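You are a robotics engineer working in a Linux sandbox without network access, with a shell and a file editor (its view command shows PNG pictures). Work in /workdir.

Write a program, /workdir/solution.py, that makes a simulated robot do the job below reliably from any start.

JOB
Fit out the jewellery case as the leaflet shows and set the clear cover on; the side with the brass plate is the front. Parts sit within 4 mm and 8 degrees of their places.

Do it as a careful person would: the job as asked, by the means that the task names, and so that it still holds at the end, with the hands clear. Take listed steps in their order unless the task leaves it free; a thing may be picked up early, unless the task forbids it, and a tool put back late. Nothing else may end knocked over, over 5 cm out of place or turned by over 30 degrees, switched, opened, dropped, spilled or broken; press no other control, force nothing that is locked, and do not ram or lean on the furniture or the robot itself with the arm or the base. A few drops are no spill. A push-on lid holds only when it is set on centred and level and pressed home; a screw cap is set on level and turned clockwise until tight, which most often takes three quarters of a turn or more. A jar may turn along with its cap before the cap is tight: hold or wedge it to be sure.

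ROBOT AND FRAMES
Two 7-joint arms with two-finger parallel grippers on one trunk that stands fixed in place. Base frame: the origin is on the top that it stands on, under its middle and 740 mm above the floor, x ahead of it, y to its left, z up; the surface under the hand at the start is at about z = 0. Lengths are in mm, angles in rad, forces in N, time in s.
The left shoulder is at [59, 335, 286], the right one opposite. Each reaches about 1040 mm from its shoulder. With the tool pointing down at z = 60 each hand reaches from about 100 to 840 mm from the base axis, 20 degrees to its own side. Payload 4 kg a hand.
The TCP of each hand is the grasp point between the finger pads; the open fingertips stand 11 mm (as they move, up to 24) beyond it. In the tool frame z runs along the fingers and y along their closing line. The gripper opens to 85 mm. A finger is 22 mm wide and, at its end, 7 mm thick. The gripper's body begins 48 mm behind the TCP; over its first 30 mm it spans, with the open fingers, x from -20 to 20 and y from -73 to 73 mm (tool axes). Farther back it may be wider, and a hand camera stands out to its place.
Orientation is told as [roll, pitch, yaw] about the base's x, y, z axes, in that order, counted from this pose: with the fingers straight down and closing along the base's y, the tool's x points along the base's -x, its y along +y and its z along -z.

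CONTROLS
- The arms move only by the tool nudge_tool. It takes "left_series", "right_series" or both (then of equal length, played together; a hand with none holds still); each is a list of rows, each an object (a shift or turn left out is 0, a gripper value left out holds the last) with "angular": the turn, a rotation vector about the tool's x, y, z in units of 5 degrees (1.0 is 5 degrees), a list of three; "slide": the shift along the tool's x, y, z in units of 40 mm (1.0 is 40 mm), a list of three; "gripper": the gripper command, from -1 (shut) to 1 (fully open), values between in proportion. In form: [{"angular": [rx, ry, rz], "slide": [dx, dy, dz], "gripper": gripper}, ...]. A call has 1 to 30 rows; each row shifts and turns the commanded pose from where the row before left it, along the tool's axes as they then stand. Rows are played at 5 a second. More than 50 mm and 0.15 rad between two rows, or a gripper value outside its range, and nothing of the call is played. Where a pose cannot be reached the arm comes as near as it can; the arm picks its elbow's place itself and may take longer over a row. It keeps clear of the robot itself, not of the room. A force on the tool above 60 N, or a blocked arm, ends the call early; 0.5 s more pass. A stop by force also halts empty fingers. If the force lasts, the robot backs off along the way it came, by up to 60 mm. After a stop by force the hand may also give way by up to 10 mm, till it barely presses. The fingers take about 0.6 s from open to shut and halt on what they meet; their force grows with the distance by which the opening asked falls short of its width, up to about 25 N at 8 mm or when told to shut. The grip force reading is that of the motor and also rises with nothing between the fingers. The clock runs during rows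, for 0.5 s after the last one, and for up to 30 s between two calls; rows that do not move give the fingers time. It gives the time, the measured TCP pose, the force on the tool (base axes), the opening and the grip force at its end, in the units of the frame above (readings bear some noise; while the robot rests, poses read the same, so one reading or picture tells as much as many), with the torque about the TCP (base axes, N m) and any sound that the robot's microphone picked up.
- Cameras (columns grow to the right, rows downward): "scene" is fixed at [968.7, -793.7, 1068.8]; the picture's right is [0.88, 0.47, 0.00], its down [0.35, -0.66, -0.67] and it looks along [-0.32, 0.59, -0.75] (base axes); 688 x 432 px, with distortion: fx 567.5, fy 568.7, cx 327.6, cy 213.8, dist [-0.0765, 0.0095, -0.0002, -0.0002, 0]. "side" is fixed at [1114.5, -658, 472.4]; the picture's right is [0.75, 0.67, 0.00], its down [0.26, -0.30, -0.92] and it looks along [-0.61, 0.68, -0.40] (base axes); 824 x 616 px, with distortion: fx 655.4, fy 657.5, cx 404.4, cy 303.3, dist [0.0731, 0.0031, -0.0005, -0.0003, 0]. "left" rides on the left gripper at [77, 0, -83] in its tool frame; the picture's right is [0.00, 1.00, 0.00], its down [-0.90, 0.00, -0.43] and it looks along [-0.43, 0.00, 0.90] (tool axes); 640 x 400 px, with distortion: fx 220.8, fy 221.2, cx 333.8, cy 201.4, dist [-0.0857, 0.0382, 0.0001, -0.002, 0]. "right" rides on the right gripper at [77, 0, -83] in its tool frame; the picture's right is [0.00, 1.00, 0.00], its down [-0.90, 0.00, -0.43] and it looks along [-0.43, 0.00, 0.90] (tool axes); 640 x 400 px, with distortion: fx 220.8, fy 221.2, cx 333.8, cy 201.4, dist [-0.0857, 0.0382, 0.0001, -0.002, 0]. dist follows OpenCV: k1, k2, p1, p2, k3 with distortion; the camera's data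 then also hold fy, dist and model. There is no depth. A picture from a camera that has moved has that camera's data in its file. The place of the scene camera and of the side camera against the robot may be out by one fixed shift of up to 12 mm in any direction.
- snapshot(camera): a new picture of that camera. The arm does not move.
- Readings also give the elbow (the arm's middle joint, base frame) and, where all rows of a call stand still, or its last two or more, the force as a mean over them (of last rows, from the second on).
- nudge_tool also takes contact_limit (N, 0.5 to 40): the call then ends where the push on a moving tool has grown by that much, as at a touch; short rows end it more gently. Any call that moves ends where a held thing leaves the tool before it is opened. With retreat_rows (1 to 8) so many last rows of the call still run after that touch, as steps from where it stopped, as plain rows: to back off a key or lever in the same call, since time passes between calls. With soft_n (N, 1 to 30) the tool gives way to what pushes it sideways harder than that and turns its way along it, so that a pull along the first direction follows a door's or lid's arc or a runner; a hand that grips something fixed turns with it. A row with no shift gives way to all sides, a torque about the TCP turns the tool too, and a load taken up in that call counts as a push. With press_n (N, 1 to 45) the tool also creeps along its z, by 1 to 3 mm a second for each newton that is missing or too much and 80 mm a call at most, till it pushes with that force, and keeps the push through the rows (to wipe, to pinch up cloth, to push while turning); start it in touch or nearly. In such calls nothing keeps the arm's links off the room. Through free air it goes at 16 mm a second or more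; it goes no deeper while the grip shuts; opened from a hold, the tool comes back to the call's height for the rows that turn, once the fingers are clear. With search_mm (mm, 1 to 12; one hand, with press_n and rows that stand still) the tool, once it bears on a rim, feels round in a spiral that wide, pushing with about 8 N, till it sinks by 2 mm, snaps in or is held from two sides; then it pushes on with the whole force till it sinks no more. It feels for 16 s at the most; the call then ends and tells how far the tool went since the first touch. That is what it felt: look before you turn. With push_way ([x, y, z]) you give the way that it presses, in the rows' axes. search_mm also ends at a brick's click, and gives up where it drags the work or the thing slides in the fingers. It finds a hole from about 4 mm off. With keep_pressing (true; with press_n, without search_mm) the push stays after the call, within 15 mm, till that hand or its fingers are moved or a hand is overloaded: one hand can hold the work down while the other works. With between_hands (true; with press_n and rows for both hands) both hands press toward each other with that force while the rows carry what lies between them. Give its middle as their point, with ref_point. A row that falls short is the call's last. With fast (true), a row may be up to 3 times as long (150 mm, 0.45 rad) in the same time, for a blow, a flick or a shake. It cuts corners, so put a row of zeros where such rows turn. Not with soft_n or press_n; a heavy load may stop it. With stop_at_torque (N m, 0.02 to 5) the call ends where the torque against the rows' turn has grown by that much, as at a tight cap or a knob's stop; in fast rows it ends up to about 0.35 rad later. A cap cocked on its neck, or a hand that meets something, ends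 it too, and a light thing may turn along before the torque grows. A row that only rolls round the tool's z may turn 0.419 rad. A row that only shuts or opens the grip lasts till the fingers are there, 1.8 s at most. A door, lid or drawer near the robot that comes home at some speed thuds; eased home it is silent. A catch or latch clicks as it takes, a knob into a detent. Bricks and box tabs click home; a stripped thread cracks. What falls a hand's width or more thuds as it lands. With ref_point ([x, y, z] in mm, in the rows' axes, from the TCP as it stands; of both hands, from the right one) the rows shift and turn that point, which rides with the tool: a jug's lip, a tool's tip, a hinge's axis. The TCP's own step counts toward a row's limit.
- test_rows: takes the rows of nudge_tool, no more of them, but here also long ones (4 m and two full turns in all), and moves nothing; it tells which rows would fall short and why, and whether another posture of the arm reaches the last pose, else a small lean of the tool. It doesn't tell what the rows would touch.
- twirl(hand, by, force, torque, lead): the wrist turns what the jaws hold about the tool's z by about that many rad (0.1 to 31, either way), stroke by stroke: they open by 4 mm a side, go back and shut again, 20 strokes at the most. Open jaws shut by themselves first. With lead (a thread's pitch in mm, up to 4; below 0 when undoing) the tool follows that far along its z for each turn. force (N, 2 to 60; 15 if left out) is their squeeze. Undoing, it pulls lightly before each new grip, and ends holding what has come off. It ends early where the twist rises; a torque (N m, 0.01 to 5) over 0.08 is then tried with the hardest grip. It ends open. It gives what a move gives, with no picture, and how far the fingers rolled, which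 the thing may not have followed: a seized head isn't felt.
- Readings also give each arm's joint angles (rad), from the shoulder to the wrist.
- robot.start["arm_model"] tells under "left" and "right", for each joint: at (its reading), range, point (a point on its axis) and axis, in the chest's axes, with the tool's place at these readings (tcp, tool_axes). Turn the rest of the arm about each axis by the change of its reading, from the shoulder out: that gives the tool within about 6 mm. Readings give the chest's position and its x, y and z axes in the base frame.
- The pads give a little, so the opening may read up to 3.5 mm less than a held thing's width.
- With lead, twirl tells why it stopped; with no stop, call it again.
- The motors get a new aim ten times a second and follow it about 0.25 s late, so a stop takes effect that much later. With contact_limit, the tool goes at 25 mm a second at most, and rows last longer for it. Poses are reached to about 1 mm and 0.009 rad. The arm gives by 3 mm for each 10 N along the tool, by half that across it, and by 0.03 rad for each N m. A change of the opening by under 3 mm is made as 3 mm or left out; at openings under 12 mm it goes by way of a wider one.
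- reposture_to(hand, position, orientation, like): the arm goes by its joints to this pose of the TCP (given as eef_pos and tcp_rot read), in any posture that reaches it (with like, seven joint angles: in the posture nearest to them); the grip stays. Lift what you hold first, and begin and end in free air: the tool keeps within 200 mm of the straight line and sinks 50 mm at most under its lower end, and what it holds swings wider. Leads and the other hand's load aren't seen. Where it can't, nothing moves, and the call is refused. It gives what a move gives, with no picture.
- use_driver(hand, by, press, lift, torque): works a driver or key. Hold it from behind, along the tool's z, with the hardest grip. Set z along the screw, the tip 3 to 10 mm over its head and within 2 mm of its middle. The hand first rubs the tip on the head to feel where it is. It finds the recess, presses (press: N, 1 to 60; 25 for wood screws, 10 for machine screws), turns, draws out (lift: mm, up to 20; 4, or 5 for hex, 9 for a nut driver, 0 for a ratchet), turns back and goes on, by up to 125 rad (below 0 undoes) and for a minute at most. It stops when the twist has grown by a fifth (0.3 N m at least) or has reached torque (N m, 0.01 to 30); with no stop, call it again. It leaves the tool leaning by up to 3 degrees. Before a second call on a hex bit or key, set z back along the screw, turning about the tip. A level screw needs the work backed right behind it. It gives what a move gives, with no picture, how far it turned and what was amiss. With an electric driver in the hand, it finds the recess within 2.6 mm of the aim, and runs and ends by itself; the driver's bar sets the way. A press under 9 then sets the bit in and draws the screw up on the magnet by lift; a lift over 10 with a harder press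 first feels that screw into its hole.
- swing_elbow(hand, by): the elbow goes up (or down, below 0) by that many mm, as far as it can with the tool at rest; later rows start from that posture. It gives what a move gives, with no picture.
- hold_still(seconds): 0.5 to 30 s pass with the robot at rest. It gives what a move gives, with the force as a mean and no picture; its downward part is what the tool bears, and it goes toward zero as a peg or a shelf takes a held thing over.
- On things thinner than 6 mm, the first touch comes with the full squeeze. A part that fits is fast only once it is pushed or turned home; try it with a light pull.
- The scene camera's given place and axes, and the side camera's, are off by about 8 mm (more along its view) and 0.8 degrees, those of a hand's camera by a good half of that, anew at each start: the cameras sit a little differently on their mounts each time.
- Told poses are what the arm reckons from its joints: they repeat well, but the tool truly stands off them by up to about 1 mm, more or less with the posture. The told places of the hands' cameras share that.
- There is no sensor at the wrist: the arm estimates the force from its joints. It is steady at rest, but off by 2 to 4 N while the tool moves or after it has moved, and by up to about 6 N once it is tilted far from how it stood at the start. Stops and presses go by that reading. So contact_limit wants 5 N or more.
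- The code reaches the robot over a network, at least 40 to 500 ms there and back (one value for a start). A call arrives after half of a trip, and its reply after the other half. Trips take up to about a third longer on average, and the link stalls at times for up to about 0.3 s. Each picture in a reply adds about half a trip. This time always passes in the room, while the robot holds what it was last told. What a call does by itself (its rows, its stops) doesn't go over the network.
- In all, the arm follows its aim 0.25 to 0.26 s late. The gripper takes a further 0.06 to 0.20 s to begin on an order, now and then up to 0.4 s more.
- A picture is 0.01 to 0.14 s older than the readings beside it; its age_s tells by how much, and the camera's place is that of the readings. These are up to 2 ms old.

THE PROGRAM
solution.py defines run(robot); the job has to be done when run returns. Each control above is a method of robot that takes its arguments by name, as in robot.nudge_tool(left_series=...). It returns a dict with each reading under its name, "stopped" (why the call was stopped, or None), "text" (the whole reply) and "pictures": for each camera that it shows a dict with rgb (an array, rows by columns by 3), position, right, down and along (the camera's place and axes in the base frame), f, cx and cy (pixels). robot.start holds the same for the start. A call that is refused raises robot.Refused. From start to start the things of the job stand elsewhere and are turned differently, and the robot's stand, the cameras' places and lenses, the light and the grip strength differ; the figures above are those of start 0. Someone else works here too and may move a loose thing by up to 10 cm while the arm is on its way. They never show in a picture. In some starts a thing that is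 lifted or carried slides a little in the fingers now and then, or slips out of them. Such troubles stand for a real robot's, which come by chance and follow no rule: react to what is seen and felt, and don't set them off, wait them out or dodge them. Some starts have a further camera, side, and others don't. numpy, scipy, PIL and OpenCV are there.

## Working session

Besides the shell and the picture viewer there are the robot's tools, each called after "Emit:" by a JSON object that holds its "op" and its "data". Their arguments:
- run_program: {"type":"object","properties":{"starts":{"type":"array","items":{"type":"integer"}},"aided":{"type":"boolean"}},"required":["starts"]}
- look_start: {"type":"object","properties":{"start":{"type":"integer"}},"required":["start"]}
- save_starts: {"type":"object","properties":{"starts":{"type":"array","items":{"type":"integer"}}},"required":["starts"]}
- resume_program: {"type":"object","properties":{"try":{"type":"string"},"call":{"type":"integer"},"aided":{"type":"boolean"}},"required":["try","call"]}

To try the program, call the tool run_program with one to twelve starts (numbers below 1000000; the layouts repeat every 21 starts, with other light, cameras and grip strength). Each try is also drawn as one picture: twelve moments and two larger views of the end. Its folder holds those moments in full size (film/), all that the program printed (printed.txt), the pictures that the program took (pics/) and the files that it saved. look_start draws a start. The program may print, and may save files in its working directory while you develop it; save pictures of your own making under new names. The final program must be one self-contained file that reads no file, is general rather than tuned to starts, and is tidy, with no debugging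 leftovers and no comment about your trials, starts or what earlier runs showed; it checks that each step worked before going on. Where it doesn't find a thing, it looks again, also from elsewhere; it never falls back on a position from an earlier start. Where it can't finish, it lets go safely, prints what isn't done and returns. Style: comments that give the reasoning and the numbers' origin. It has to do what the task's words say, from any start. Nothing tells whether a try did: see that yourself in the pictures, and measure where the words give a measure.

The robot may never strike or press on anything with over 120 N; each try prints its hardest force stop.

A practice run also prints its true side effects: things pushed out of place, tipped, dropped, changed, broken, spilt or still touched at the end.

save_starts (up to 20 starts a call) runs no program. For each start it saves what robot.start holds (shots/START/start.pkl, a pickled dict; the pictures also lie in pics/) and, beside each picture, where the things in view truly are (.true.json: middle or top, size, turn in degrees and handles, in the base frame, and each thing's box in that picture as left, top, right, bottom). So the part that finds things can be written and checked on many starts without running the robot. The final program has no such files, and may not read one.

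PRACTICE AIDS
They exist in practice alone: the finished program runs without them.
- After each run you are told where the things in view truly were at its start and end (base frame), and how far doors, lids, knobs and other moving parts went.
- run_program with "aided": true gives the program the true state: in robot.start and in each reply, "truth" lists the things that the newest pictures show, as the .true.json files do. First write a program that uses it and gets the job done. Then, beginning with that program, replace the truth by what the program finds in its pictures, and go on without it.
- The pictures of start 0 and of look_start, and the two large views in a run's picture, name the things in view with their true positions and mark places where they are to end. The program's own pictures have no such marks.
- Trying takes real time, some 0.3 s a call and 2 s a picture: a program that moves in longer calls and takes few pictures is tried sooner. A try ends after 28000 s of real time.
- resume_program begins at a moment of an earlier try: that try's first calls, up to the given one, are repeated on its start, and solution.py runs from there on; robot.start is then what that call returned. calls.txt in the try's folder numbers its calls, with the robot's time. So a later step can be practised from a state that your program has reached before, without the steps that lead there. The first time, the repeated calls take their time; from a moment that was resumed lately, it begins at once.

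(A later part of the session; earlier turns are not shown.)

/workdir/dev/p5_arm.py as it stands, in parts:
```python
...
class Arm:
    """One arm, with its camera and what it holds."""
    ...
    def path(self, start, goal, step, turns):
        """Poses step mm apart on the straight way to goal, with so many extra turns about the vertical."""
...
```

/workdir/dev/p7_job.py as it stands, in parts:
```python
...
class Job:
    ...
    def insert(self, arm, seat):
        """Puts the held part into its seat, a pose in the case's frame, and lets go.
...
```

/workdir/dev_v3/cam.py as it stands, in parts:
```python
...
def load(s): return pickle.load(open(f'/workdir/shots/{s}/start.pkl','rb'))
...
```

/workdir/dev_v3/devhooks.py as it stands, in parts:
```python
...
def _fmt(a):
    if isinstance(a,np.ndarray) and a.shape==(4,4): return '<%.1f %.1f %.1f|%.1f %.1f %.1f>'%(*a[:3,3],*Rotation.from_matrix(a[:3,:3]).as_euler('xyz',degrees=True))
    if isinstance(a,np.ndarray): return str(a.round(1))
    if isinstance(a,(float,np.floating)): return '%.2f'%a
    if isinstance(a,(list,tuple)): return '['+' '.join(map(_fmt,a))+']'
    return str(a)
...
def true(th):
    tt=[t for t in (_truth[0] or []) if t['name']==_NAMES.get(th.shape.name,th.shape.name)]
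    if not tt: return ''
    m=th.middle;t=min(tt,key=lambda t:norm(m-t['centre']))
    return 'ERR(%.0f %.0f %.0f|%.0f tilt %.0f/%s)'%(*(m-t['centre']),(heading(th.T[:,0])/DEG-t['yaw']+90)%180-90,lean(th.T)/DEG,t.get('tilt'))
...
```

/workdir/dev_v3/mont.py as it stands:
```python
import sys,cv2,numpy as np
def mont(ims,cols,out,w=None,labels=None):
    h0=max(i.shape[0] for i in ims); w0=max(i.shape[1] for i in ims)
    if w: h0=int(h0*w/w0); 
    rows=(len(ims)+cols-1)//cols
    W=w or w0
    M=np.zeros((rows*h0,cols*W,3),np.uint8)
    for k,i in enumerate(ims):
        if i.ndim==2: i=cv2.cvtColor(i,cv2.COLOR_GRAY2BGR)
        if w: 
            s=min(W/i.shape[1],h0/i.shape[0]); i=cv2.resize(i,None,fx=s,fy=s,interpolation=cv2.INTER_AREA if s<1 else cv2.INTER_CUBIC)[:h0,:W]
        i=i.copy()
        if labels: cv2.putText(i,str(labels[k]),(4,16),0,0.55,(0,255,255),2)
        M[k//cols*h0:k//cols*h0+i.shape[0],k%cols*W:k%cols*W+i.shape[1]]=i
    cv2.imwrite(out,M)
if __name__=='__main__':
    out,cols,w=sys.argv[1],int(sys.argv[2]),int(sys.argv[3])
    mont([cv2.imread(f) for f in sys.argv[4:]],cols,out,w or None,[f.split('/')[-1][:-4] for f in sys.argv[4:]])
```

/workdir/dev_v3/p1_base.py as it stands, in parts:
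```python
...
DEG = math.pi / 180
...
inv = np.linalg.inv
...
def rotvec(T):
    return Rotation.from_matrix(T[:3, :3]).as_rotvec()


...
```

```bash
cd /workdir; sed -n 330,640p dev/p7_job.py; cat dev/devhooks.py dev/build.py
```

```text
    def plan_hand_over(self, giver, shape, held, seat, relay=True):
        """The easiest way to pass a divider, held at that pose in the tool's frame, to the other hand.

        Gives its cost, the giver's pose for it, and the taker's move. A taker that can't reach the
        seat only relays the divider: it holds an end, till the giver has taken it by the top.
        """
        taker, options = self.partner(giver), []
        poses = np.array([shift(self.back + x, y) for x in (130, 200) for y in (-80, 0, 80, 160)])
        poses = (poses[:, None] @ slants()).reshape(-1, 4, 4)
        poses[:, 2, 3] = 130 - (poses[:, 2, :3] @ apply(held, shape.corners).T).min(axis=1)  # just over the cover
        for grip in grips(shape):
            if hands_apart(grip.T, 26, inv(held), 24) < 4 or not (grip.seats or relay):
                continue
            if grip.seats:
                onward, end = min(((strain(taker, self.case.T @ T @ grip.T), T) for T in (seat, seat @ HALF_TURN)),
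                                  key=lambda option: option[0])
            else:
                onward, end = 20 + self.plan_hand_over(taker, shape, inv(grip.T), seat, False)[0], None
            costs = onward + strain(giver, poses) + strain(taker, poses @ held @ grip.T)
            options += [(costs[k], poses[k], Move(taker, grip, 26, None, end)) for k in np.flatnonzero(costs < np.inf)]
        for cost, T, move in sorted(options, key=lambda option: option[0]):
            there = T @ held @ move.grip.T
            if (arms_apart(giver, T, taker, there) and self.clear(T, 24, self.things(), 15, 60)
                    and self.can_join(taker, there @ shift(z=-70), T) and self.can_join(giver, T @ shift(z=-70), there)):
                return cost, T, move
        return math.inf, None, None

    # ---- handling

    def take(self, arm, shape, grip, T, origin):
        """Notes that a hand holds a part that is at the pose T; its camera measures how it sits there."""
        view = arm.look()
        axes = view.tool[:3, :3]
        centred = shift(*axes[:, 1] * (axes[:, 1] @ (view.tool - T @ grip.T)[:3, 3])) @ T
        T, support = fit(shape, [view], centred, (0.001, 0.001, 0.03, 1, 2, 0.02), (4, 2.5, 2, 1.5), axes, self.things())
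        note("  in hand", support, "moved", inv(centred) @ T, true(Thing(shape, T)))  # dev
        show([view], [(shape, T)], self.things())  # dev
        arm.load = Load(shape, grip, inv(view.tool) @ T, T if origin is None else origin)

    def squeeze(self, arm, shape, grip):
        gap = arm.set_gap(0)
        note("gripped", shape.name, gap, arm.read("grasp_force"), arm.tool, arm.read("ft_force"))  # dev
        if not grip.holds(gap):
            raise Trouble(f"the fingers did not close on the {shape.name}")

    def pick(self, thing, move):
        """Grips a part, and measures how it sits in the fingers while it still stands."""
        arm, shape = move.arm, thing.shape
        start = uprighted(thing.T) if shape in DIVIDERS else thing.T
        T = start @ move.grip.T
        self.travel(arm, shift(*-40 * way_in(T)) @ T)
        arm.set_gap(move.opening)
        arm.go(T, step=5, contact_limit=12)
        self.squeeze(arm, shape, move.grip)
        self.loose.remove(thing)
        self.take(arm, shape, move.grip, start, None)

    def scoop(self, thing, seat):
        """Grips a fallen divider across its width; gives the arm that holds it, or None if it is hemmed in."""
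        shape, things, options = thing.shape, self.things(thing), []
        for arm, grip in itertools.product(self.arms, scoops(thing)):
            T = thing.T @ grip.T
            spare = next((spare for spare in (12, 8, 5) if self.clear(T, grip.width + spare, things, 0.7, -5)), None)
            if spare and strain(arm, T) < math.inf:
                options.append((strain(arm, T) + grip.cost + 15 / spare, arm, grip, grip.width + spare))
        tried = []
        for _, arm, grip, opening in sorted(options, key=lambda option: option[0]):
            T = thing.T @ grip.T
            if any(abs(grip.T[0, 3] - place) < 18 for place in tried):
                continue
            if self.plan_hand_over(arm, shape, inv(grip.T), seat)[0] == math.inf:
                continue
            tried.append(grip.T[0, 3])
            self.travel(arm, T @ shift(z=-45))
            arm.set_gap(opening)
            arm.go(T @ shift(z=-14), step=8, contact_limit=10)
            # The rack's posts and a board's edge may be in a finger's way: feel how deep the tips get.
            arm.feel(T @ shift(z=3), step=1.5, contact_limit=6)
            short = -(inv(T) @ arm.tool)[2, 3]
            note("  scoop", arm.side, grip.T[0, 3], grip.width, opening, "short by", short, arm.read("ft_force"))  # dev
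            if short < 1.5:
                self.squeeze(arm, shape, grip)
                self.loose.remove(thing)
                view = arm.look()
                show([view], [(shape, thing.T)], self.things())  # dev
                arm.load = Load(shape, grip, inv(view.tool) @ thing.T, thing.T)
                return arm
            arm.go(T @ shift(z=-45), step=15)
        return None

    def hand_over(self, giver, seat, relay=True):
        """Has the other hand take a scooped divider by its faces; gives that hand's move."""
        shape, held, origin = giver.load.shape, giver.load.held, giver.load.origin
        for attempt in range(3):
            _, T, move = self.plan_hand_over(giver, shape, held, seat, relay)
            if not move:
                break
            taker = move.arm
            note("  hand over", giver.side, T, T @ held @ move.grip.T)  # dev
            self.travel(giver, T)
            self.join(taker, T @ held @ move.grip.T @ shift(z=-70))
            views, expected = [giver.look(), taker.look()], giver.tool @ held
            hand = Thing(hand_shape(round(giver.gap)), giver.tool)
            if giver.gap > 8:
                fits = [fit(shape, views, expected @ turn(x=roll * DEG), FREE, (10, 7, 4, 2.5, 2, 2), others=[hand])
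                        for roll in (0, -20, 20, -45, 45)]
            else:  # held by its faces, it shows both cameras only its edge, which gives no depth
                part = giver.tool @ flat_on_pads(held)
                fits = [fit(shape, views[1:], part, (0.001, 0.001, 0.05, 0.02, 5, 0.02), (10, 7, 4, 2.5, 2), part[:3, :3], [hand])]
            part, support = max(fits, key=lambda result: result[1])
            note("  passing", [s for _, s in fits], inv(expected) @ part, true(Thing(shape, part)))  # dev
            show(views, [(shape, part)], [hand])  # dev
            if support < FOUND:
                break
            held, there = inv(giver.tool) @ part, part @ move.grip.T
            giver.load = giver.load._replace(held=held)
            if norm(rotvec(inv(taker.tool) @ there)) < 15 * DEG:
                taker.set_gap(move.opening)
                taker.go(there @ shift(z=-30), there, step=5, contact_limit=10)
                self.squeeze(taker, shape, move.grip)
                taker.load = Load(shape, move.grip, inv(taker.tool) @ part, resting(
                    shape, np.eye(4), *origin[:2, 3], heading(origin[:, 0]), BOARD))
                giver.load = None
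                giver.set_gap(giver.gap + 20)
                giver.go(giver.tool @ shift(z=-70), step=15)
                self.take(taker, shape, move.grip, part, taker.load.origin)
                return move
        raise Trouble(f"the {shape.name} could not be passed to the other hand")

    def drag(self, thing):
        """Presses on a part that leaves the fingers no room, and draws it toward where there is more."""
        skin, things = apply(thing.T, thing.shape.skin[0]), self.things(thing)

        def room(way):
            gaps = [min(other.distance(skin + share * way + (0, 0, 2)).min() for other in things) for share in (0.2, 0.5, 1)]
            return min(gaps[2], 25) + 5 * min(*gaps, 0) - max(0, self.back + 40 - (skin + way)[:, 0].min())

        ways = [apply(turn(z=heading(thing.T[:, 0]) + k * math.pi / 4), (50, 0, 0)) for k in range(8)]
        way = sorted(ways, key=room, reverse=True)[self.setbacks // 2 % 3]
        # Ahead of its middle, so that it trails straight.
        ahead = thing.middle + 0.4 * unit(way) * ((skin - thing.middle) @ unit(way)).max()
        near = skin[np.argsort(norm((skin - ahead)[:, :2], axis=1))[:20]]
        spot = (*near[:, :2].mean(axis=0), near[:, 2].max() + tip_reach(0))
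        options = [(strain(arm, T), arm, T) for arm in self.arms for k in range(8)
                   for T in [pointing_down(spot, heading(thing.T[:, 0]) + k * math.pi / 4)]
                   if all(self.clear(shift(*share * way) @ T, 0, things, 1, 0) for share in (0, 0.5, 1))]
        cost, arm, T = min(options, key=lambda option: option[0], default=(math.inf, None, None))
        note("  drag", thing.shape.name, way, cost, T)  # dev
        if cost < math.inf:
            self.travel(arm, shift(z=30) @ T)
            arm.set_gap(1)
            arm.feel(shift(z=-8) @ T, step=3, contact_limit=6)
            arm.feel(shift(*way) @ arm.tool, step=4, press_n=7)
            arm.go(shift(z=50) @ arm.tool, step=20)

    def let_go(self, arm):
        """Opens the fingers a little and draws them up off the part."""
        width, arm.load = arm.load.grip.width, None
        arm.set_gap(width + 10)
        arm.go(arm.within_reach(shift(*-35 * way_in(arm.tool)) @ arm.tool), step=15)

    def set_down(self, arm, rest):
        """Puts the held part down at a pose in the base frame."""
        load = arm.load
        T = rest @ inv(load.held)
        self.travel(arm, shift(z=35) @ T)
        arm.feel(shift(z=-10) @ T, step=3, contact_limit=12)
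        self.loose.append(Thing(load.shape, arm.tool @ load.held))
        self.let_go(arm)

    def line_up(self, arm, seat, rise):
        """Brings the held part over its seat, by pictures of the case from the camera that measured the part."""
        shape, held = arm.load.shape, arm.load.held
        self.travel(arm, self.case.T @ shift(z=rise + 12) @ seat @ inv(held))
        for attempt in range(5):
            view, part = arm.look(), Thing(shape, arm.tool @ held)
            if not self.track_case([view], [part]):
                arm.go(arm.at_height(arm.tool, arm.tool[2, 3] + 110))
                self.find_case([arm.look()], [Thing(shape, arm.tool @ held)])
                self.travel(arm, self.case.T @ shift(z=rise + 12) @ seat @ inv(held))
                continue
            show([view], [(shape, part.T), (CASE, self.case.T)], [part, *self.things(self.case)])  # dev
            goal = self.case.T @ shift(z=rise) @ seat
            note("  miss", inv(goal) @ part.T, true(part))  # dev
            if apart(shape, part.T, goal) < 3:
                return
            arm.go(goal @ inv(held))
        raise Trouble(f"the {shape.name} could not be brought over its place")

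    def insert(self, arm, seat):
        """Puts the held part into its seat, a pose in the case's frame, and lets go.

        A part that has slid in the fingers stops short. It is then put back, which squares it again.
        """
        shape, held, short = arm.load.shape, arm.load.held, arm.load.grip.short
        top = max([RIM] + [apply(T, other.corners)[:, 2].max() for other, T in self.seated if shape is not ROLL])
        self.line_up(arm, seat, top + 8 - apply(seat, shape.corners)[:, 2].min())
        over, home = arm.tool, (self.case.T @ seat @ inv(held))[2, 3]
        poses = [*way_into_seat(shape, seat, np.sign(held[0, 0]), (0, -1.2, 1.2)[self.setbacks % 3], short),
                 shift(z=short - 7) @ seat]
        arm.feel(*(self.case.T @ T @ inv(held) for T in poses), step=2, contact_limit=8)
        note("  inserted, short by", arm.tool[2, 3] - home - short, short, arm.read("ft_force"), arm.gap)  # dev
        # Where it bears on the other half of a joint, 12 mm up, or on a cell's rim, feel for the way in.
        if short + 4 < arm.tool[2, 3] - home < (14 if shape in DIVIDERS else 34):
            arm.play([{}] * 5, press_n=9, search_mm=2 if shape in DIVIDERS else 4, push_way=(-arm.tool[2, :3]).tolist())
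            arm.feel(shift(z=2) @ arm.tool, step=2)  # 9 N bend the arm by nearly 3 mm
            note("  searched, short by", arm.tool[2, 3] - home - short, short, arm.read("ft_force"), [l for l in arm.readings["text"].splitlines() if "touch" in l])  # dev
        if arm.tool[2, 3] - home > max(9, short + 4):  # any lower, its cell or grooves already guide it
            show([arm.look()], [(shape, self.case.T @ seat), (CASE, self.case.T)], [])  # dev
            arm.go(arm.at_height(arm.tool, over[2, 3] + 12), step=8)
            raise Trouble(f"the {shape.name} did not go in")
        self.let_go(arm)

    def check(self, arm, shape, seat, T):
        """Looks whether a part sits in its seat, the hand turned as in the pose T, and notes it."""
        thing = Thing(shape, self.case.T @ seat)
        views = self.close_views(arm, thing, T)
        good = self.track_case(views, [thing]) and sits(shape, views, self.case.T @ seat, self.things())
        show(views, [(shape, self.case.T @ seat), (CASE, self.case.T)], self.things(self.case))  # dev
        if good:
            self.seated.append((shape, seat))
            self.phantoms, self.setbacks = [], 0
        return good

    def advance(self, shape, seat):
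        """Makes one move toward getting a part of that shape into its seat."""
        plans = [(*self.plan(thing, seat), thing) for thing in self.loose if thing.shape is shape]
        if not plans:
            raise Trouble(f"no {shape.name} is to be seen")
        # One that has come to lie in the case is in the others' way.
        _, move, thing = min(plans, key=lambda plan: (self.case.distance(plan[2].middle * (1, 1, 0)) > 0, plan[0]))
        self.inspect(thing, *((move.arm, thing.T @ move.grip.T) if move else self.facing(thing)))
        _, move = self.plan(thing, seat)
        if not move and shape not in DIVIDERS:
            _, move = self.plan(thing, seat, self.free_spots(thing))
        if move:
            self.pick(thing, move)
        else:
            giver = self.scoop(thing, seat) if shape in DIVIDERS else None
            if not giver:
                self.drag(thing)
                raise Trouble(f"there was no room to grip the {shape.name}")
            move = self.hand_over(giver, seat)
            if move.seat is None:
                move = self.hand_over(move.arm, seat, relay=False)
        if move.seat is None:
            self.set_down(move.arm, move.rest)
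        else:
            self.insert(move.arm, move.seat)
            if not self.check(move.arm, shape, move.seat, move.arm.tool):
                raise Trouble(f"the {shape.name} does not sit in its place")

    def free_hands(self):
        """Puts back what a hand still holds."""
        for arm in sorted(self.arms, key=lambda arm: arm.load is not None):
            if arm.asked == 0:
                arm.play([{}] * 4)  # fingers that lost a part take a moment to shut
                if arm.load and arm.load.grip.holds(arm.gap):
                    self.set_down(arm, arm.load.origin)
                else:
                    arm.load = None
                    arm.set_gap(min(arm.gap + 10, 85))

    def recover(self):
        """Frees the hands and finds everything anew; the part at hand may have dropped into its seat."""
        self.free_hands()
        views = self.survey()
        self.find_case(views)
        shape, seat = STEPS[len(self.seated)]
        there = Thing(shape, self.case.T @ seat)
        if shape is COVER or topside(shape, nearest_views(views, there.middle, 2), there.T) > 0.2:
            arm, T = self.facing(there)
            self.check(arm, shape, seat, T)
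        self.take_stock(views)

    def withdraw(self):
        """Leaves the hands empty and clear of the work."""
        for attempt in range(3):
            try:
                self.free_hands()
                for arm in self.arms:
                    self.park(arm)
                return
            except Trouble as trouble:
                print(trouble)


def run(robot):
    job = Job(robot)
    step = job.get_bearings
    if restore(job): step = None  # dev
    while len(job.seated) < len(STEPS) and job.setbacks < 8:
        try:
            if step:
                step()
            else:
                checkpoint(job)  # dev
                job.advance(*STEPS[len(job.seated)])
            step = None
        except Trouble as trouble:
            note("TROUBLE", trouble)  # dev
            print(trouble)
            job.setbacks += 1
            step = step or job.recover
    job.withdraw()
    missing = [shape.name for shape, _ in STEPS[len(job.seated):]]
    print(f"Not in place: {', '.join(missing)}." if missing else "The case is fitted out and covered.")


# ---- dev hooks
import time, pickle, os, traceback
_log=[None];_n=[0];_t0=time.time();_calls=[0];_pics=[]
def _fmt(a):
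    if isinstance(a,np.ndarray) and a.shape==(4,4): return '<%.1f %.1f %.1f|%.1f %.1f %.1f>'%(*a[:3,3],*Rotation.from_matrix(a[:3,:3]).as_euler('xyz',degrees=True))
    if isinstance(a,np.ndarray): return str(a.round(1))
    if isinstance(a,(float,np.floating)): return '%.2f'%a
    if isinstance(a,(list,tuple)): return '['+' '.join(map(_fmt,a))+']'
    return str(a)
def note(*a):
    if _log[0] is None: _log[0]=open('log.txt','w')
    _log[0].write('%d %ds '%(_calls[0],time.time()-_t0)+' '.join(map(_fmt,a))+'\n');_log[0].flush()
def show(views,items,others=()):
    for v in views:
        z=2;im=cv2.resize((255*(v.rgb/255)**.8)[:,:,::-1].astype(np.uint8),None,fx=z,fy=z,interpolation=cv2.INTER_CUBIC)
        for sh,T in items:
            P,n,off,st=find_edges(v,sh,T,2,[o for o in others if o.shape is not sh or norm(o.T-T)>3]);q=v.project(apply(T,sh.points[P]))
            for a,o,s in zip(q,off,st): cv2.circle(im,tuple(((a+.5)*z).astype(int).tolist()),1,(0,255,0) if s>5 and abs(o)<1 else (0,0,255),-1)
        _n[0]+=1;cv2.imwrite('s%03d.jpg'%_n[0],im);note('    pic s%03d view %d'%(_n[0],getattr(v,'number',-1)))
_look=Arm.look
def _look2(self):
    v=_look(self);v.number=len(_pics)
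    _pics.append(dict(rgb=v.rgb.astype(np.uint8),position=v.told[:3,3],right=v.told[:3,0],down=v.told[:3,1],along=v.told[:3,2],f=v.focal[0],fy=v.focal[1],cx=v.centre[0],cy=v.centre[1],dist=v.dist,tool=v.tool,gap=v.gap,hand=self.side,tag='',fix=self.eye.fix.copy(),truth=_truth[0]));return v
Arm.look=_look2
_run=run;_truth=[None];_state=None
_NAMES={'cover':'case cover','case':'jewellery case'}
def true(th):
    tt=[t for t in (_truth[0] or []) if t['name']==_NAMES.get(th.shape.name,th.shape.name)]
    if not tt: return ''
    m=th.middle;t=min(tt,key=lambda t:norm(m-t['centre']))
    return 'ERR(%.0f %.0f %.0f|%.0f tilt %.0f/%s)'%(*(m-t['centre']),(heading(th.T[:,0])/DEG-t['yaw']+90)%180-90,lean(th.T)/DEG,t.get('tilt'))
_SH={s.name:s for s,_ in STEPS};_ck={}
def checkpoint(job):
    note('====',len(job.seated),STEPS[len(job.seated)][0].name if len(job.seated)<len(STEPS) else '')
    _ck[_calls[0]]=dict(case=job.case.T,back=job.back,loose=[(t.shape.name,t.T) for t in job.loose],seated=[(s.name,T) for s,T in job.seated],
        arms=[(a.eye.fix,a.eye.table,a.asked) for a in job.arms],start=_start[0])
    pickle.dump(_ck,open('ck.pkl','wb'))
def restore(job):
    if not _state: return False
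    job.case=Thing(CASE,_state['case']);job.back=_state['back'];job.loose=[Thing(_SH[n],T) for n,T in _state['loose']];job.seated=[(_SH[n],T) for n,T in _state['seated']]
    for a,(f,t,k) in zip(job.arms,_state['arms']): a.eye.fix,a.eye.table,a.asked,a.eye.doubt=f,t,k,1.5
    return True
_start=[None]
def run(robot):
    _start[0]=_state['start'] if _state else {k:v for k,v in robot.start.items() if k in('arm_model','chest position')}
    if _state: _calls[0]=_state['call']
    class Rec:
        start={**_start[0],**robot.start};Refused=robot.Refused
        def __getattr__(s,name):
            def f(**k):
                _calls[0]+=1;r=getattr(robot,name)(**k)
                if 'truth' in r and name=='snapshot': _truth[0]=r['truth']
                return r
            return f
    try: _run(Rec())
    except Exception as e:
        note(traceback.format_exc());print('CRASH',repr(e))
    finally:
        note('end');pickle.dump(dict(pics=_pics,truth=robot.start.get('truth')),open('data.pkl','wb'))
import glob,sys,pickle,base64
s=''.join(open(f).read() for f in sorted(glob.glob('/workdir/dev/p[0-9]_*.py')))
if 'final' in sys.argv:
    L=s.splitlines(True);out=[]
    for i,l in enumerate(L):
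        if l.rstrip().endswith('# dev'): continue
        out.append(l)
    s=''.join(out)
else:
    s+=open('/workdir/dev/devhooks.py').read()
    if 'resume' in sys.argv:
        run,call=sys.argv[2],int(sys.argv[3]);ck=pickle.load(open(f'/workdir/runs/{run}/ck.pkl','rb'));print(list(ck));st=dict(ck[call],call=call)
        s+='import base64\n_state=pickle.loads(base64.b64decode(%r))\n'%base64.b64encode(pickle.dumps(st)).decode()
    if 'extra' in sys.argv: s+=open('/workdir/dev/extra.py').read()
compile(s,'solution.py','exec');open('/workdir/solution.py','w').write(s);print(len(s.splitlines()),'lines')
```

```bash
cd /workdir; cat dev/brief.sh dev/ctx.sh; grep -n "TROUBLE\|====" runs/019_start59/log.txt | head -60; grep -n "not there" runs/019_start59/log.txt | head; sed -n 535,560p runs/019_start59/calls.txt | cut -c1-250
```

```text
#!/bin/bash
# short digest of a run's log
python3 - "$@" <<'P'
import sys,re
for r in sys.argv[1:]:
    print('#####',r);L=open(f'/workdir/runs/{r}/log.txt').read().splitlines()
    for l in L:
        m=re.search(r'ERR\((\S+) (\S+) (\S+)\|(\S+) tilt (\d+)/(\d+)',l);bad=False
        if m:
            e=[float(x) for x in m.groups()];bad=max(map(abs,e[:3]))>(3 if ' found ' in l else 2) or abs(e[3])>3 or abs(e[4]-e[5])>4
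        s=re.search(r'short by (\S+)',l)
        if bad or re.search('TROUBLE|Traceback|Error|again|searched|left the|spots|not there',l) or (s and float(s[1])>3.5) or ('STOP' in l and 'as was asked' not in l): print(l[:210])
    print(L[-1])
P
#!/bin/bash
# ctx.sh run pattern nbefore [nth]
grep -v -E "    try|found |  plan " /workdir/runs/$1/log.txt | awk -v pat="$2" -v n=$3 -v k=${4:-1} '{L[NR]=$0} $0~pat{c++; if(c==k){for(i=NR-n;i<=NR;i++)print L[i]; exit}}' | sed -E 's/stopped in row/row/; s/the force on the tool changed by as much as was asked/TOUCH/; s/ +/ /g' | cut -c1-${5:-190}
48:71 163s ==== 0 long divider
71:109 251s ==== 1 short divider
96:144 309s ==== 2 short divider
108:159 335s TROUBLE the left arm was stopped in row 2 (left hand): the held thing left the tool
150:191 430s ==== 2 short divider
170:214 505s TROUBLE the short divider did not go in
213:251 630s ==== 2 short divider
237:285 722s ==== 3 short divider
260:319 794s ==== 4 ring roll
286:356 855s ==== 5 ring roll
313:393 907s ==== 6 ring roll
336:429 961s ==== 7 ring roll
347:460 1025s ==== 7 ring roll
372:500 1093s ==== 8 ring cone
396:539 1158s ==== 9 watch pillow
407:551 1180s TROUBLE the left arm fell short of its goal
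426:582 1264s ==== 9 watch pillow
437:594 1294s TROUBLE the left arm fell short of its goal
456:625 1370s ==== 9 watch pillow
467:637 1403s TROUBLE the left arm fell short of its goal
486:667 1480s ==== 9 watch pillow
497:679 1510s TROUBLE the left arm fell short of its goal
516:709 1567s ==== 9 watch pillow
527:721 1589s TROUBLE the left arm fell short of its goal
546:752 1657s ==== 9 watch pillow
557:764 1689s TROUBLE the left arm fell short of its goal
576:794 1752s ==== 9 watch pillow
587:806 1773s TROUBLE the left arm fell short of its goal
606:836 1837s ==== 9 watch pillow
617:848 1870s TROUBLE the left arm fell short of its goal
404:549 1177s not there <-0.2 -4.9 -9.5|1.5 0.3 -0.3> <505.9 563.9 92.4|-178.5 -0.3 -15.4> [-0.5  0.7 -0.   1.6  0.   0.8  0.7] [0.90 0.80 -0.72]
405:550 1178s not there <-0.2 -5.0 -9.1|1.8 0.0 -0.4> <506.0 564.0 92.0|-178.2 0.0 -15.3> [-0.5  0.7 -0.   1.6  0.   0.8  0.7] [0.90 0.80 -0.71]
406:551 1180s not there <-0.2 -4.7 -9.2|1.6 0.2 -0.3> <505.9 563.7 92.1|-178.4 -0.2 -15.4> [-0.5  0.7 -0.   1.6  0.   0.8  0.7] [0.90 0.80 -0.72]
408:552 1193s not there <2.1 -2.7 27.9|-4.5 -0.3 1.0> <508.9 566.5 292.2|177.1 0.1 -16.4> [-0.5  0.5 -0.1  1.2 -0.   1.4  0.8] [1.06 1.44 -0.79]
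434:592 1291s not there <0.4 -5.2 -9.7|1.4 0.5 -0.4> <506.8 564.1 92.6|-178.6 -0.5 -15.4> [-0.6  0.7 -0.2  1.6  0.2  0.8  0.6] [0.90 0.80 -0.73]
435:593 1292s not there <0.2 -4.7 -9.4|1.7 0.1 -0.2> <506.5 563.6 92.3|-178.3 -0.1 -15.6> [-0.6  0.7 -0.2  1.6  0.2  0.8  0.6] [0.90 0.80 -0.72]
436:594 1294s not there <0.4 -4.8 -9.4|1.6 0.1 -0.4> <506.7 563.7 92.3|-178.4 -0.1 -15.4> [-0.6  0.7 -0.2  1.6  0.2  0.8  0.6] [0.90 0.81 -0.71]
438:595 1306s not there <0.7 -2.4 28.8|-4.8 -0.3 1.0> <508.3 566.6 291.3|176.8 0.2 -16.4> [-0.6  0.5 -0.2  1.2  0.1  1.5  0.7] [1.06 1.44 -0.79]
464:635 1400s not there <-0.8 -6.4 -9.3|1.5 0.0 -0.5> <506.0 565.6 92.2|-178.5 0.0 -15.2> [-0.8  0.7 -0.5  1.6  0.4  0.9  0.4] [0.90 0.81 -0.72]
465:636 1401s not there <-0.9 -4.9 -9.4|1.7 -0.4 -0.5> <505.5 564.2 92.3|-178.3 0.4 -15.3> [-0.7  0.7 -0.5  1.6  0.4  0.9  0.4] [0.90 0.81 -0.70]
535 741.0 s nudge_tool
536 741.2 s snapshot
537 743.1 s nudge_tool
538 743.9 s nudge_tool
539 744.1 s snapshot
540 747.0 s nudge_tool
541 747.8 s nudge_tool
542 748.0 s snapshot
543 749.9 s nudge_tool
544 750.8 s nudge_tool
545 750.9 s snapshot
546 752.5 s nudge_tool
547 753.4 s nudge_tool
548 753.5 s snapshot
549 754.6 s nudge_tool
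550 755.4 s nudge_tool
551 756.3 s nudge_tool
552 758.2 s nudge_tool
553 759.0 s nudge_tool
554 760.4 s nudge_tool
555 763.8 s nudge_tool
556 765.4 s nudge_tool
557 767.0 s nudge_tool
558 768.7 s nudge_tool
559 768.8 s snapshot
560 770.7 s nudge_tool
```

```bash
cd /workdir; for s in 33 26 3 44; do echo "== $s"; grep -n "TROUBLE" runs/019_start$s/log.txt | cut -c1-200; done
```

```text
== 33
215:331 778s TROUBLE the ring roll does not sit in its place
== 26
232:365 867s TROUBLE the ring roll does not sit in its place
299:465 1076s TROUBLE the ring roll did not go in
420:641 1476s TROUBLE the left arm was stopped in row 9 (left hand): the force on the tool changed by as much as was asked
447:683 1567s TROUBLE the left arm was stopped in row 8 (left hand): the force on the tool changed by as much as was asked
== 3
86:125 291s TROUBLE the left arm was stopped in row 2 (left hand): the held thing left the tool
280:378 905s TROUBLE the ring roll does not sit in its place
== 44
321:491 1139s TROUBLE the watch pillow does not sit in its place
354:559 1337s TROUBLE there was no room to grip the watch pillow
386:631 1536s TROUBLE there was no room to grip the watch pillow
440:730 1732s TROUBLE nudge_tool was refused: row 1 steps farther than a row can; nothing moved
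```

```bash
cd /workdir; sed -n 396,408p runs/019_start59/log.txt | cut -c1-220; cat dev/ed.py; cat > dev/extra.py <<'E'

_go = Arm.go
def _go2(self, *a, **k):
    try:
        return _go(self, *a, **k)
    except Trouble as t:
        print('TEXT', self.readings['text'])
        print('GOALS', [_fmt(g) for g in a])
        T = a[-1]
        rows = [inv(self.tool) @ T]
        r = self.robot.test_rows(**{f"{self.side}_series": [{"slide": (row[:3, 3] / 40).tolist(), "angular": (rotvec(row) / (5 * DEG)).tolist()} for row in rows]})
        print('TEST', r['text'])
        raise SystemError
Arm.go = _go2
E
python3 dev/build.py resume 019_start59 539 extra
```

```text
539 1158s ==== 9 watch pillow
539 1158s   plan 11.88 
539 1158s   plan 10.32 
548 1175s inspect watch pillow <504.8 559.1 24.4|0.0 0.0 74.4> 0.85 was <504.1 559.2 24.4|0.0 -0.0 74.6> ERR(-0 0 -1|0 tilt 0/0)
548 1175s     pic s097 view 130
548 1175s     pic s098 view 131
548 1175s     pic s099 view 132
548 1175s   plan 10.32 
549 1177s not there <-0.2 -4.9 -9.5|1.5 0.3 -0.3> <505.9 563.9 92.4|-178.5 -0.3 -15.4> [-0.5  0.7 -0.   1.6  0.   0.8  0.7] [0.90 0.80 -0.72]
550 1178s not there <-0.2 -5.0 -9.1|1.8 0.0 -0.4> <506.0 564.0 92.0|-178.2 0.0 -15.3> [-0.5  0.7 -0.   1.6  0.   0.8  0.7] [0.90 0.80 -0.71]
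551 1180s not there <-0.2 -4.7 -9.2|1.6 0.2 -0.3> <505.9 563.7 92.1|-178.4 -0.2 -15.4> [-0.5  0.7 -0.   1.6  0.   0.8  0.7] [0.90 0.80 -0.72]
551 1180s TROUBLE the left arm fell short of its goal
552 1193s not there <2.1 -2.7 27.9|-4.5 -0.3 1.0> <508.9 566.5 292.2|177.1 0.1 -16.4> [-0.5  0.5 -0.1  1.2 -0.   1.4  0.8] [1.06 1.44 -0.79]
def sub(f,a,b,n=1):
    f='/workdir/dev/'+f;s=open(f).read();assert s.count(a)>=1,(f,a[:80]);open(f,'w').write(s.replace(a,b) if n==0 else s.replace(a,b,n))
def between(f,a,b,new):
    "replace from the start of a up to (not including) b"
    f='/workdir/dev/'+f;s=open(f).read();i=s.index(a);j=s.index(b,i+1) if b else len(s);open(f,'w').write(s[:i]+new+s[j:])
[71, 109, 144, 191, 251, 285, 319, 356, 393, 429, 460, 500, 539, 582, 625, 667, 709, 752, 794, 836]
1699 lines
```

Emit:
{"op": "resume_program", "data": {"try": "019_start59", "call": 539, "aided": true}}

```text
start 59: the program ran to its end; ended at 756 s after 13 calls; force stops 0; side effects: jeans basket is still touched; picture: runs/020_start59/film.png
truly, at the start (base frame, mm): jewellery case middle [549.0, 205.0, 19.0], turned 92.0 degrees; long divider middle [445.0, 465.0, 18.0], turned 90.0 degrees; short divider middle [595.0, 380.0, 18.0], turned 180.0 degrees; short divider middle [595.0, 430.0, 18.0], turned 180.0 degrees; short divider middle [595.0, 480.0, 18.0], turned 180.0 degrees; ring roll middle [705.0, -176.0, 24.0], turned 38.0 degrees; ring roll middle [600.0, -175.0, 25.0], turned 32.0 degrees; ring roll middle [660.0, -54.0, 25.0], turned 90.0 degrees; ring roll middle [650.0, 53.0, 22.0], turned -160.0 degrees; watch pillow middle [677.0, 562.0, 25.0], turned 28.0 degrees; watch pillow middle [504.0, 559.0, 25.0], turned 74.0 degrees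; ring cone middle [595.0, -85.0, 30.0], turned 180.0 degrees; case cover middle [482.0, -85.0, 47.0], turned 90.0 degrees; cover board middle [550.0, -85.0, 3.0], turned 90.0 degrees; divider rack middle [550.0, 465.0, 8.0], turned 90.0 degrees; case leaflet middle [279.0, 213.0, 133.0], turned 89.0 degrees
truly, at the end (base frame, mm): jewellery case middle [553.0, 205.0, 19.0], turned 92.0 degrees; long divider middle [553.0, 205.0, 24.0], turned -88.0 degrees; short divider middle [553.0, 204.0, 24.0], turned -178.0 degrees; short divider middle [551.0, 255.0, 24.0], turned -178.0 degrees; short divider middle [555.0, 153.0, 24.0], turned -178.0 degrees; ring roll middle [569.0, 282.0, 31.0], turned 92.0 degrees; ring roll middle [600.0, 284.0, 31.0], turned 92.0 degrees; ring roll middle [573.0, 180.0, 31.0], turned 92.0 degrees; ring roll middle [604.0, 181.0, 31.0], turned -88.0 degrees; watch pillow middle [678.0, 562.0, 25.0], turned 28.0 degrees; watch pillow middle [505.0, 559.0, 25.0], turned 74.0 degrees; ring cone middle [590.0, 129.0, 36.0], turned -87.0 degrees; case cover middle [482.0, -85.0, 47.0], turned 90.0 degrees; divider rack middle [551.0, 465.0, 8.0], turned 90.0 degrees; blue jeans middle [369.0, 714.0, 40.0], its own corners (two of the hem, then the upper outer ends) [[500.0, 738.0, 45.0], [394.0, 814.0, 29.0], [290.0, 814.0, 6.0], [343.0, 716.0, 10.0]], the middle of its top edge [285.0, 729.0, 5.0], 22% lying open; orders basket middle [365.0, 715.0, 42.0], turned 180.0 degrees
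TEXT clock: 755.8
left_eef_pos: [506.3, 563.8, 92.2]
left_tcp_rot: [-0.024, 0.002, 2.885]
left_ft_force: [-9.4, 10.7, 39.3]
left_moment: [1.87, -0.09, 0.26]
left_finger_gap: 86.3
left_grasp_force: 4.7
left_joint angles: [-0.489, 0.684, -0.021, 1.623, 0.042, 0.817, 0.702]
left_elbow: [291.9, 459.0, 612.0]
right_eef_pos: [400.5, -539.8, 320.3]
right_tcp_rot: [-0.002, -0.005, -3.14]
right_ft_force: [0.4, 0.9, 0.6]
right_moment: [-0.16, -0.02, -0.01]
right_finger_gap: 40.3
right_grasp_force: 0.0
right_joint angles: [-0.086, 0.244, 0.606, 1.571, -0.136, 1.375, 0.705]
right_elbow: [163.9, -345.0, 693.0]
left joints allow a turn about the tool's z of: [3.142, -4.712]
chest position: [-0.2, -0.2, 285.8]
chest axes: [[1.0, 0.0, 0.0007], [0.0, 1.0, 0.0008], [-0.0007, -0.0008, 1.0]]
GOALS ['<503.5 559.1 97.7|179.8 0.2 -15.2>', '<503.5 559.1 97.7|179.8 0.2 -15.2>', '<504.8 559.2 97.7|180.0 0.0 -15.2>', '<504.8 559.2 82.9|180.0 0.0 -15.2>']
TEST every row is in reach
CRASH SystemError()
```

View /workdir/runs/020_start59/film.png

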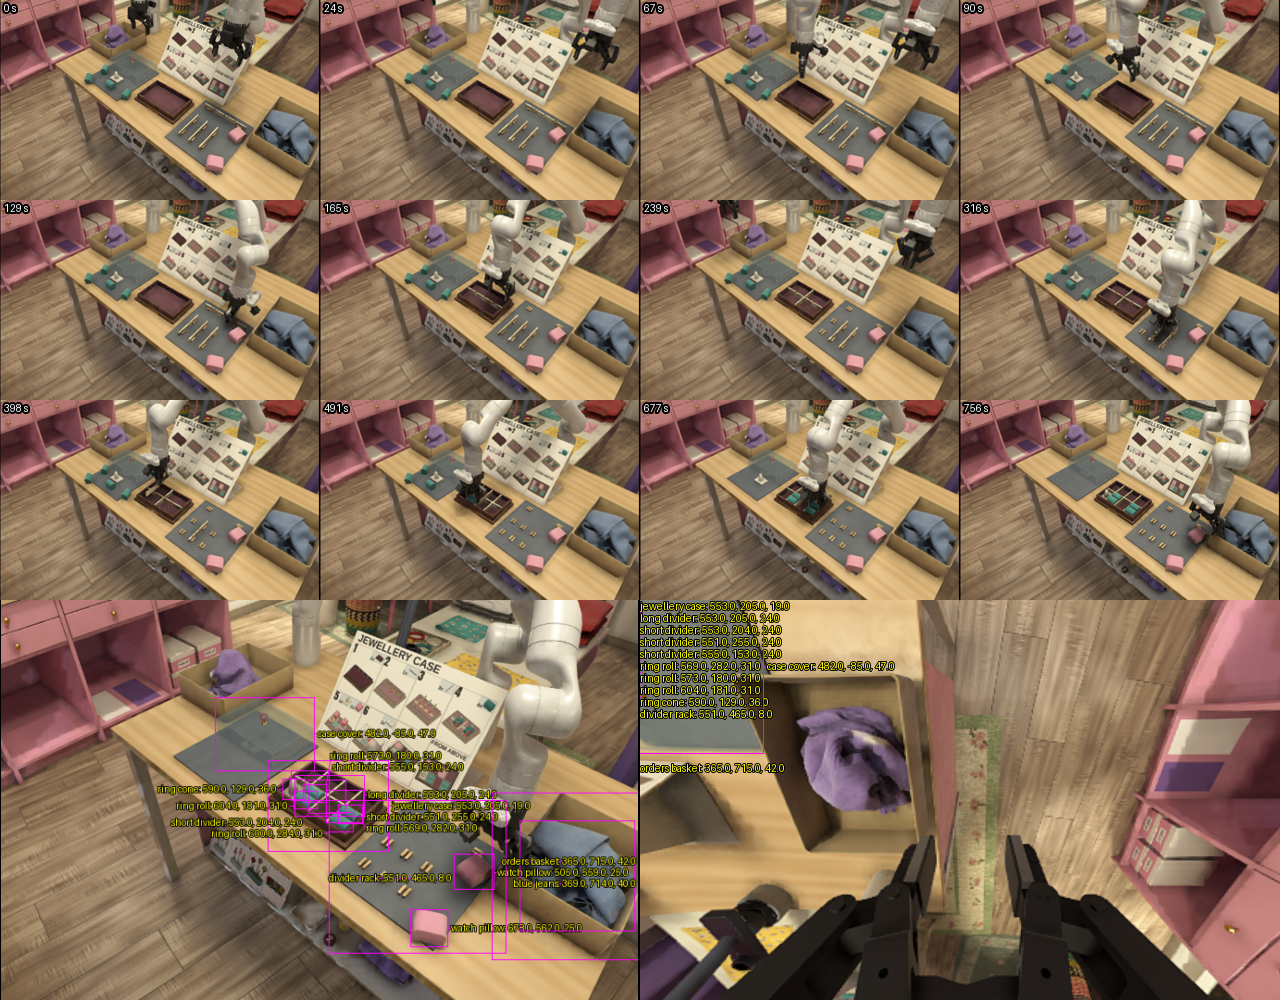

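```bash
cd /workdir; python3 - <<'E'
import json,glob
for s in range(21):
    seen={}
    for f in glob.glob(f'shots/{s}/pics/*.true.json'):
        d=json.load(open(f))
        L=d if isinstance(d,list) else d.get('things',d)
        for t in L:
            if any(k in t['name'] for k in ('basket','board','rack','leaflet','tray','box','bin')): seen[t['name']]=t
            elif t['name'] not in ('jewellery case','long divider','short divider','ring roll','watch pillow','ring cone','case cover'): seen[t['name']]=t
    print(s)
    for n,t in sorted(seen.items()): print('   ',n,[round(v) for v in t.get('centre',t.get('top',[]))],t.get('size'),t.get('yaw'))
E
```

```text
0
    case leaflet [179, -61, 133] [420.0, 193.0, 265.0] 89.0
    cover board [464, -270, 3] [250.0, 300.0, 6.0] 84.0
    divider rack [450, 265, 8] [250.0, 300.0, 15.0] 90.0
1
    blue jeans [369, 714, 40] None None
    divider rack [550, 465, 8] [250.0, 300.0, 15.0] 90.0
    purple t-shirt [375, -344, 40] None None
2
    case leaflet [177, 18, 133] [420.0, 193.0, 265.0] 92.0
    cover board [450, -285, 3] [250.0, 300.0, 6.0] 90.0
    divider rack [449, 249, 8] [250.0, 300.0, 15.0] 89.0
3
    case leaflet [284, 238, 133] [420.0, 193.0, 265.0] 91.0
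    cover board [550, -85, 3] [250.0, 300.0, 6.0] 90.0
    divider rack [550, 465, 8] [250.0, 300.0, 15.0] 90.0
4
    case leaflet [169, 0, 133] [420.0, 193.0, 265.0] 89.0
    cover board [450, -285, 3] [250.0, 300.0, 6.0] 90.0
    divider rack [450, 265, 8] [250.0, 300.0, 15.0] 90.0
5
    blue jeans [369, 714, 40] None None
    case leaflet [280, 228, 133] [420.0, 193.0, 265.0] 91.0
    divider rack [550, 465, 8] [250.0, 300.0, 15.0] 90.0
6
    case leaflet [220, -39, 133] [420.0, 193.0, 265.0] 89.0
    cover board [500, -335, 3] [250.0, 300.0, 6.0] 90.0
    divider rack [500, 215, 8] [250.0, 300.0, 15.0] 90.0
7
    case leaflet [286, 221, 133] [420.0, 193.0, 265.0] 90.0
    cover board [550, -85, 3] [250.0, 300.0, 6.0] 90.0
    divider rack [550, 465, 8] [250.0, 300.0, 15.0] 90.0
8
    case leaflet [283, 24, 133] [420.0, 193.0, 265.0] 89.0
    cover board [548, -276, 3] [250.0, 300.0, 6.0] 90.0
    divider rack [550, 265, 8] [250.0, 300.0, 15.0] 90.0
9
    blue jeans [369, 715, 40] None None
    case leaflet [273, 216, 133] [420.0, 193.0, 265.0] 93.0
    divider rack [550, 465, 8] [250.0, 300.0, 15.0] 90.0
10
    case leaflet [269, 258, 133] [420.0, 193.0, 265.0] 86.0
    divider rack [550, 465, 8] [250.0, 300.0, 15.0] 90.0
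    purple t-shirt [375, -344, 40] None None
11
    case leaflet [168, -12, 133] [420.0, 193.0, 265.0] 93.0
    cover board [458, -275, 3] [250.0, 300.0, 6.0] 91.0
    divider rack [450, 265, 8] [250.0, 300.0, 15.0] 90.0
12
    case leaflet [272, 217, 133] [420.0, 193.0, 265.0] 91.0
    cover board [550, -85, 3] [250.0, 300.0, 6.0] 90.0
    divider rack [548, 456, 8] [250.0, 300.0, 15.0] 90.0
13
    case leaflet [272, 231, 133] [420.0, 193.0, 265.0] 94.0
    cover board [550, -85, 3] [250.0, 300.0, 6.0] 90.0
    purple t-shirt [375, -344, 40] None None
14
    case leaflet [172, -5, 133] [420.0, 193.0, 265.0] 91.0
    cover board [450, -285, 3] [250.0, 300.0, 6.0] 90.0
    divider rack [450, 265, 8] [250.0, 300.0, 15.0] 90.0
15
    case leaflet [275, 238, 133] [420.0, 193.0, 265.0] 92.0
    divider rack [550, 465, 8] [250.0, 300.0, 15.0] 90.0
    purple t-shirt [375, -344, 40] None None
16
    case leaflet [272, -88, 133] [420.0, 193.0, 265.0] 92.0
    cover board [550, -285, 3] [250.0, 300.0, 6.0] 90.0
    divider rack [550, 265, 8] [250.0, 300.0, 15.0] 90.0
17
    case leaflet [279, 213, 133] [420.0, 193.0, 265.0] 89.0
    cover board [550, -85, 3] [250.0, 300.0, 6.0] 90.0
    divider rack [550, 465, 8] [250.0, 300.0, 15.0] 90.0
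18
    case leaflet [167, 13, 133] [420.0, 193.0, 265.0] 89.0
    cover board [476, -329, 3] [250.0, 300.0, 6.0] 90.0
    divider rack [450, 215, 8] [250.0, 300.0, 15.0] 90.0
19
    case leaflet [272, -45, 133] [420.0, 193.0, 265.0] 87.0
    cover board [550, -285, 3] [250.0, 300.0, 6.0] 90.0
    divider rack [550, 265, 8] [250.0, 300.0, 15.0] 90.0
20
    case leaflet [177, -2, 133] [420.0, 193.0, 265.0] 90.0
    cover board [459, -277, 3] [250.0, 300.0, 6.0] 89.0
    divider rack [450, 265, 8] [250.0, 300.0, 15.0] 90.0
```

```bash
cd /workdir; cat dev/dv.py; grep -h "basket" runs/*/printed.txt | head -3; grep -l basket shots/*/pics/*.true.json | head; python3 - <<'E'
import pickle,sys
sys.path.insert(0,'dev')
d=pickle.load(open('runs/019_start59/data.pkl','rb'))
seen={}
for p in d['pics']:
    for t in (p['truth'] or []):
        if 'basket' in t['name']: seen[t['name']]=t
print(seen)
E
```

```text
# dev helpers: load collected data as Views, draw overlays
import pickle,glob,os,sys,time
exec(''.join(open(f).read() for f in sorted(glob.glob('/workdir/dev/p[0-9]_*.py'))))
from mont import mont
np.set_printoptions(suppress=True,linewidth=200,precision=2)
RUNS=sorted(os.path.dirname(f).split('/')[-1] for f in glob.glob('/workdir/runs/009*/data.pkl'))
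def tpose(t,dz=0): return shift(*t['centre'])@shift(z=dz)@turn(z=t['yaw']*DEG)
def loadrun(r,cal=True):
    d=pickle.load(open(f'/workdir/runs/{r}/data.pkl','rb'));eyes={'left':Eye(),'right':Eye()};V=[]
    for p in d['pics']:
        v=View(p,eyes[p['hand']],p['tool'],p['gap']);v.tag=p['tag'];v.hand=p['hand'];V.append(v)
    for p in d['pics']:
        if cal and 'fix' in p and abs(p['fix']-np.eye(4)).max()>0: eyes[p['hand']].fix=p['fix'];eyes[p['hand']].doubt=1.5
    f=f'/workdir/runs/{r}/cal.pkl'
    if cal and os.path.exists(f):
        c=pickle.load(open(f,'rb'))
        for h in eyes: eyes[h].fix=c[h];eyes[h].doubt=1.5
    return V,eyes,d['truth']
def draw(v,items,z=2,crop=None,gam=.8,mask=False,reach=2):
    im=(255*(v.rgb/255)**gam)[:,:,::-1].astype(np.uint8)
    if mask:
        g=np.stack(np.meshgrid(np.arange(640.),np.arange(400.)),-1);im[~v.free(g),1]+=50
    x0=y0=0
    if crop:
        sh,T=items[0];q=v.project(apply(T,(sh.low+sh.high)/2));x0=int(np.clip(q[0]-crop[0]/2,0,640-crop[0]));y0=int(np.clip(q[1]-crop[1]/2,0,400-crop[1]));im=im[y0:y0+crop[1],x0:x0+crop[0]]
    im=cv2.resize(im,None,fx=z,fy=z,interpolation=cv2.INTER_CUBIC)
    for sh,T in items:
        P,n,off,st=find_edges(v,sh,T,reach);q=v.project(apply(T,sh.points[P]))
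        for a,o,s in zip(q,off,st):
            a=((a-[x0,y0]+.5)*z).astype(int);cv2.circle(im,tuple(a.tolist()),1 if z>2 else 0,(0,255,0) if s>5 and abs(o)<1 else (0,0,255),-1)
    return im

def note(*a): pass
def show(*a): pass
def P(x,y,z,a,b,c): return pose((x,y,z),Rotation.from_euler('xyz',(a,b,c),degrees=True).as_matrix())
def F(a): return '<%.1f %.1f %.1f|%.1f %.1f %.1f>'%(*a[:3,3],*Rotation.from_matrix(a[:3,:3]).as_euler('xyz',degrees=True))
def true(*a): return ''
_SH={s.name:s for s,_ in STEPS}
def fakejob(run,call):
    st=pickle.load(open(f'/workdir/runs/{run}/ck.pkl','rb'))[call]
    class R: start=st['start']
    job=Job(R);job.case=Thing(CASE,st['case']);job.back=st['back'];job.loose=[Thing(_SH[n],T) for n,T in st['loose']];job.seated=[(_SH[n],T) for n,T in st['seated']]
    return job
shots/28/pics/000_left.true.json
shots/28/pics/000_right.true.json
shots/28/pics/000_scene.true.json
shots/28/pics/000_side.true.json
{'orders basket': {'name': 'orders basket', 'centre': [365.0, 715.0, 43.0], 'size': [290.0, 220.0, 85.0], 'yaw': 180.0, 'tilt': 0, 'foot_top_z': [0.0, 85.0]}, 'returns basket': {'name': 'returns basket', 'centre': [365.0, -335.0, 43.0], 'size': [290.0, 220.0, 85.0], 'yaw': 180.0, 'tilt': 0, 'foot_top_z': [0.0, 85.0]}}
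```

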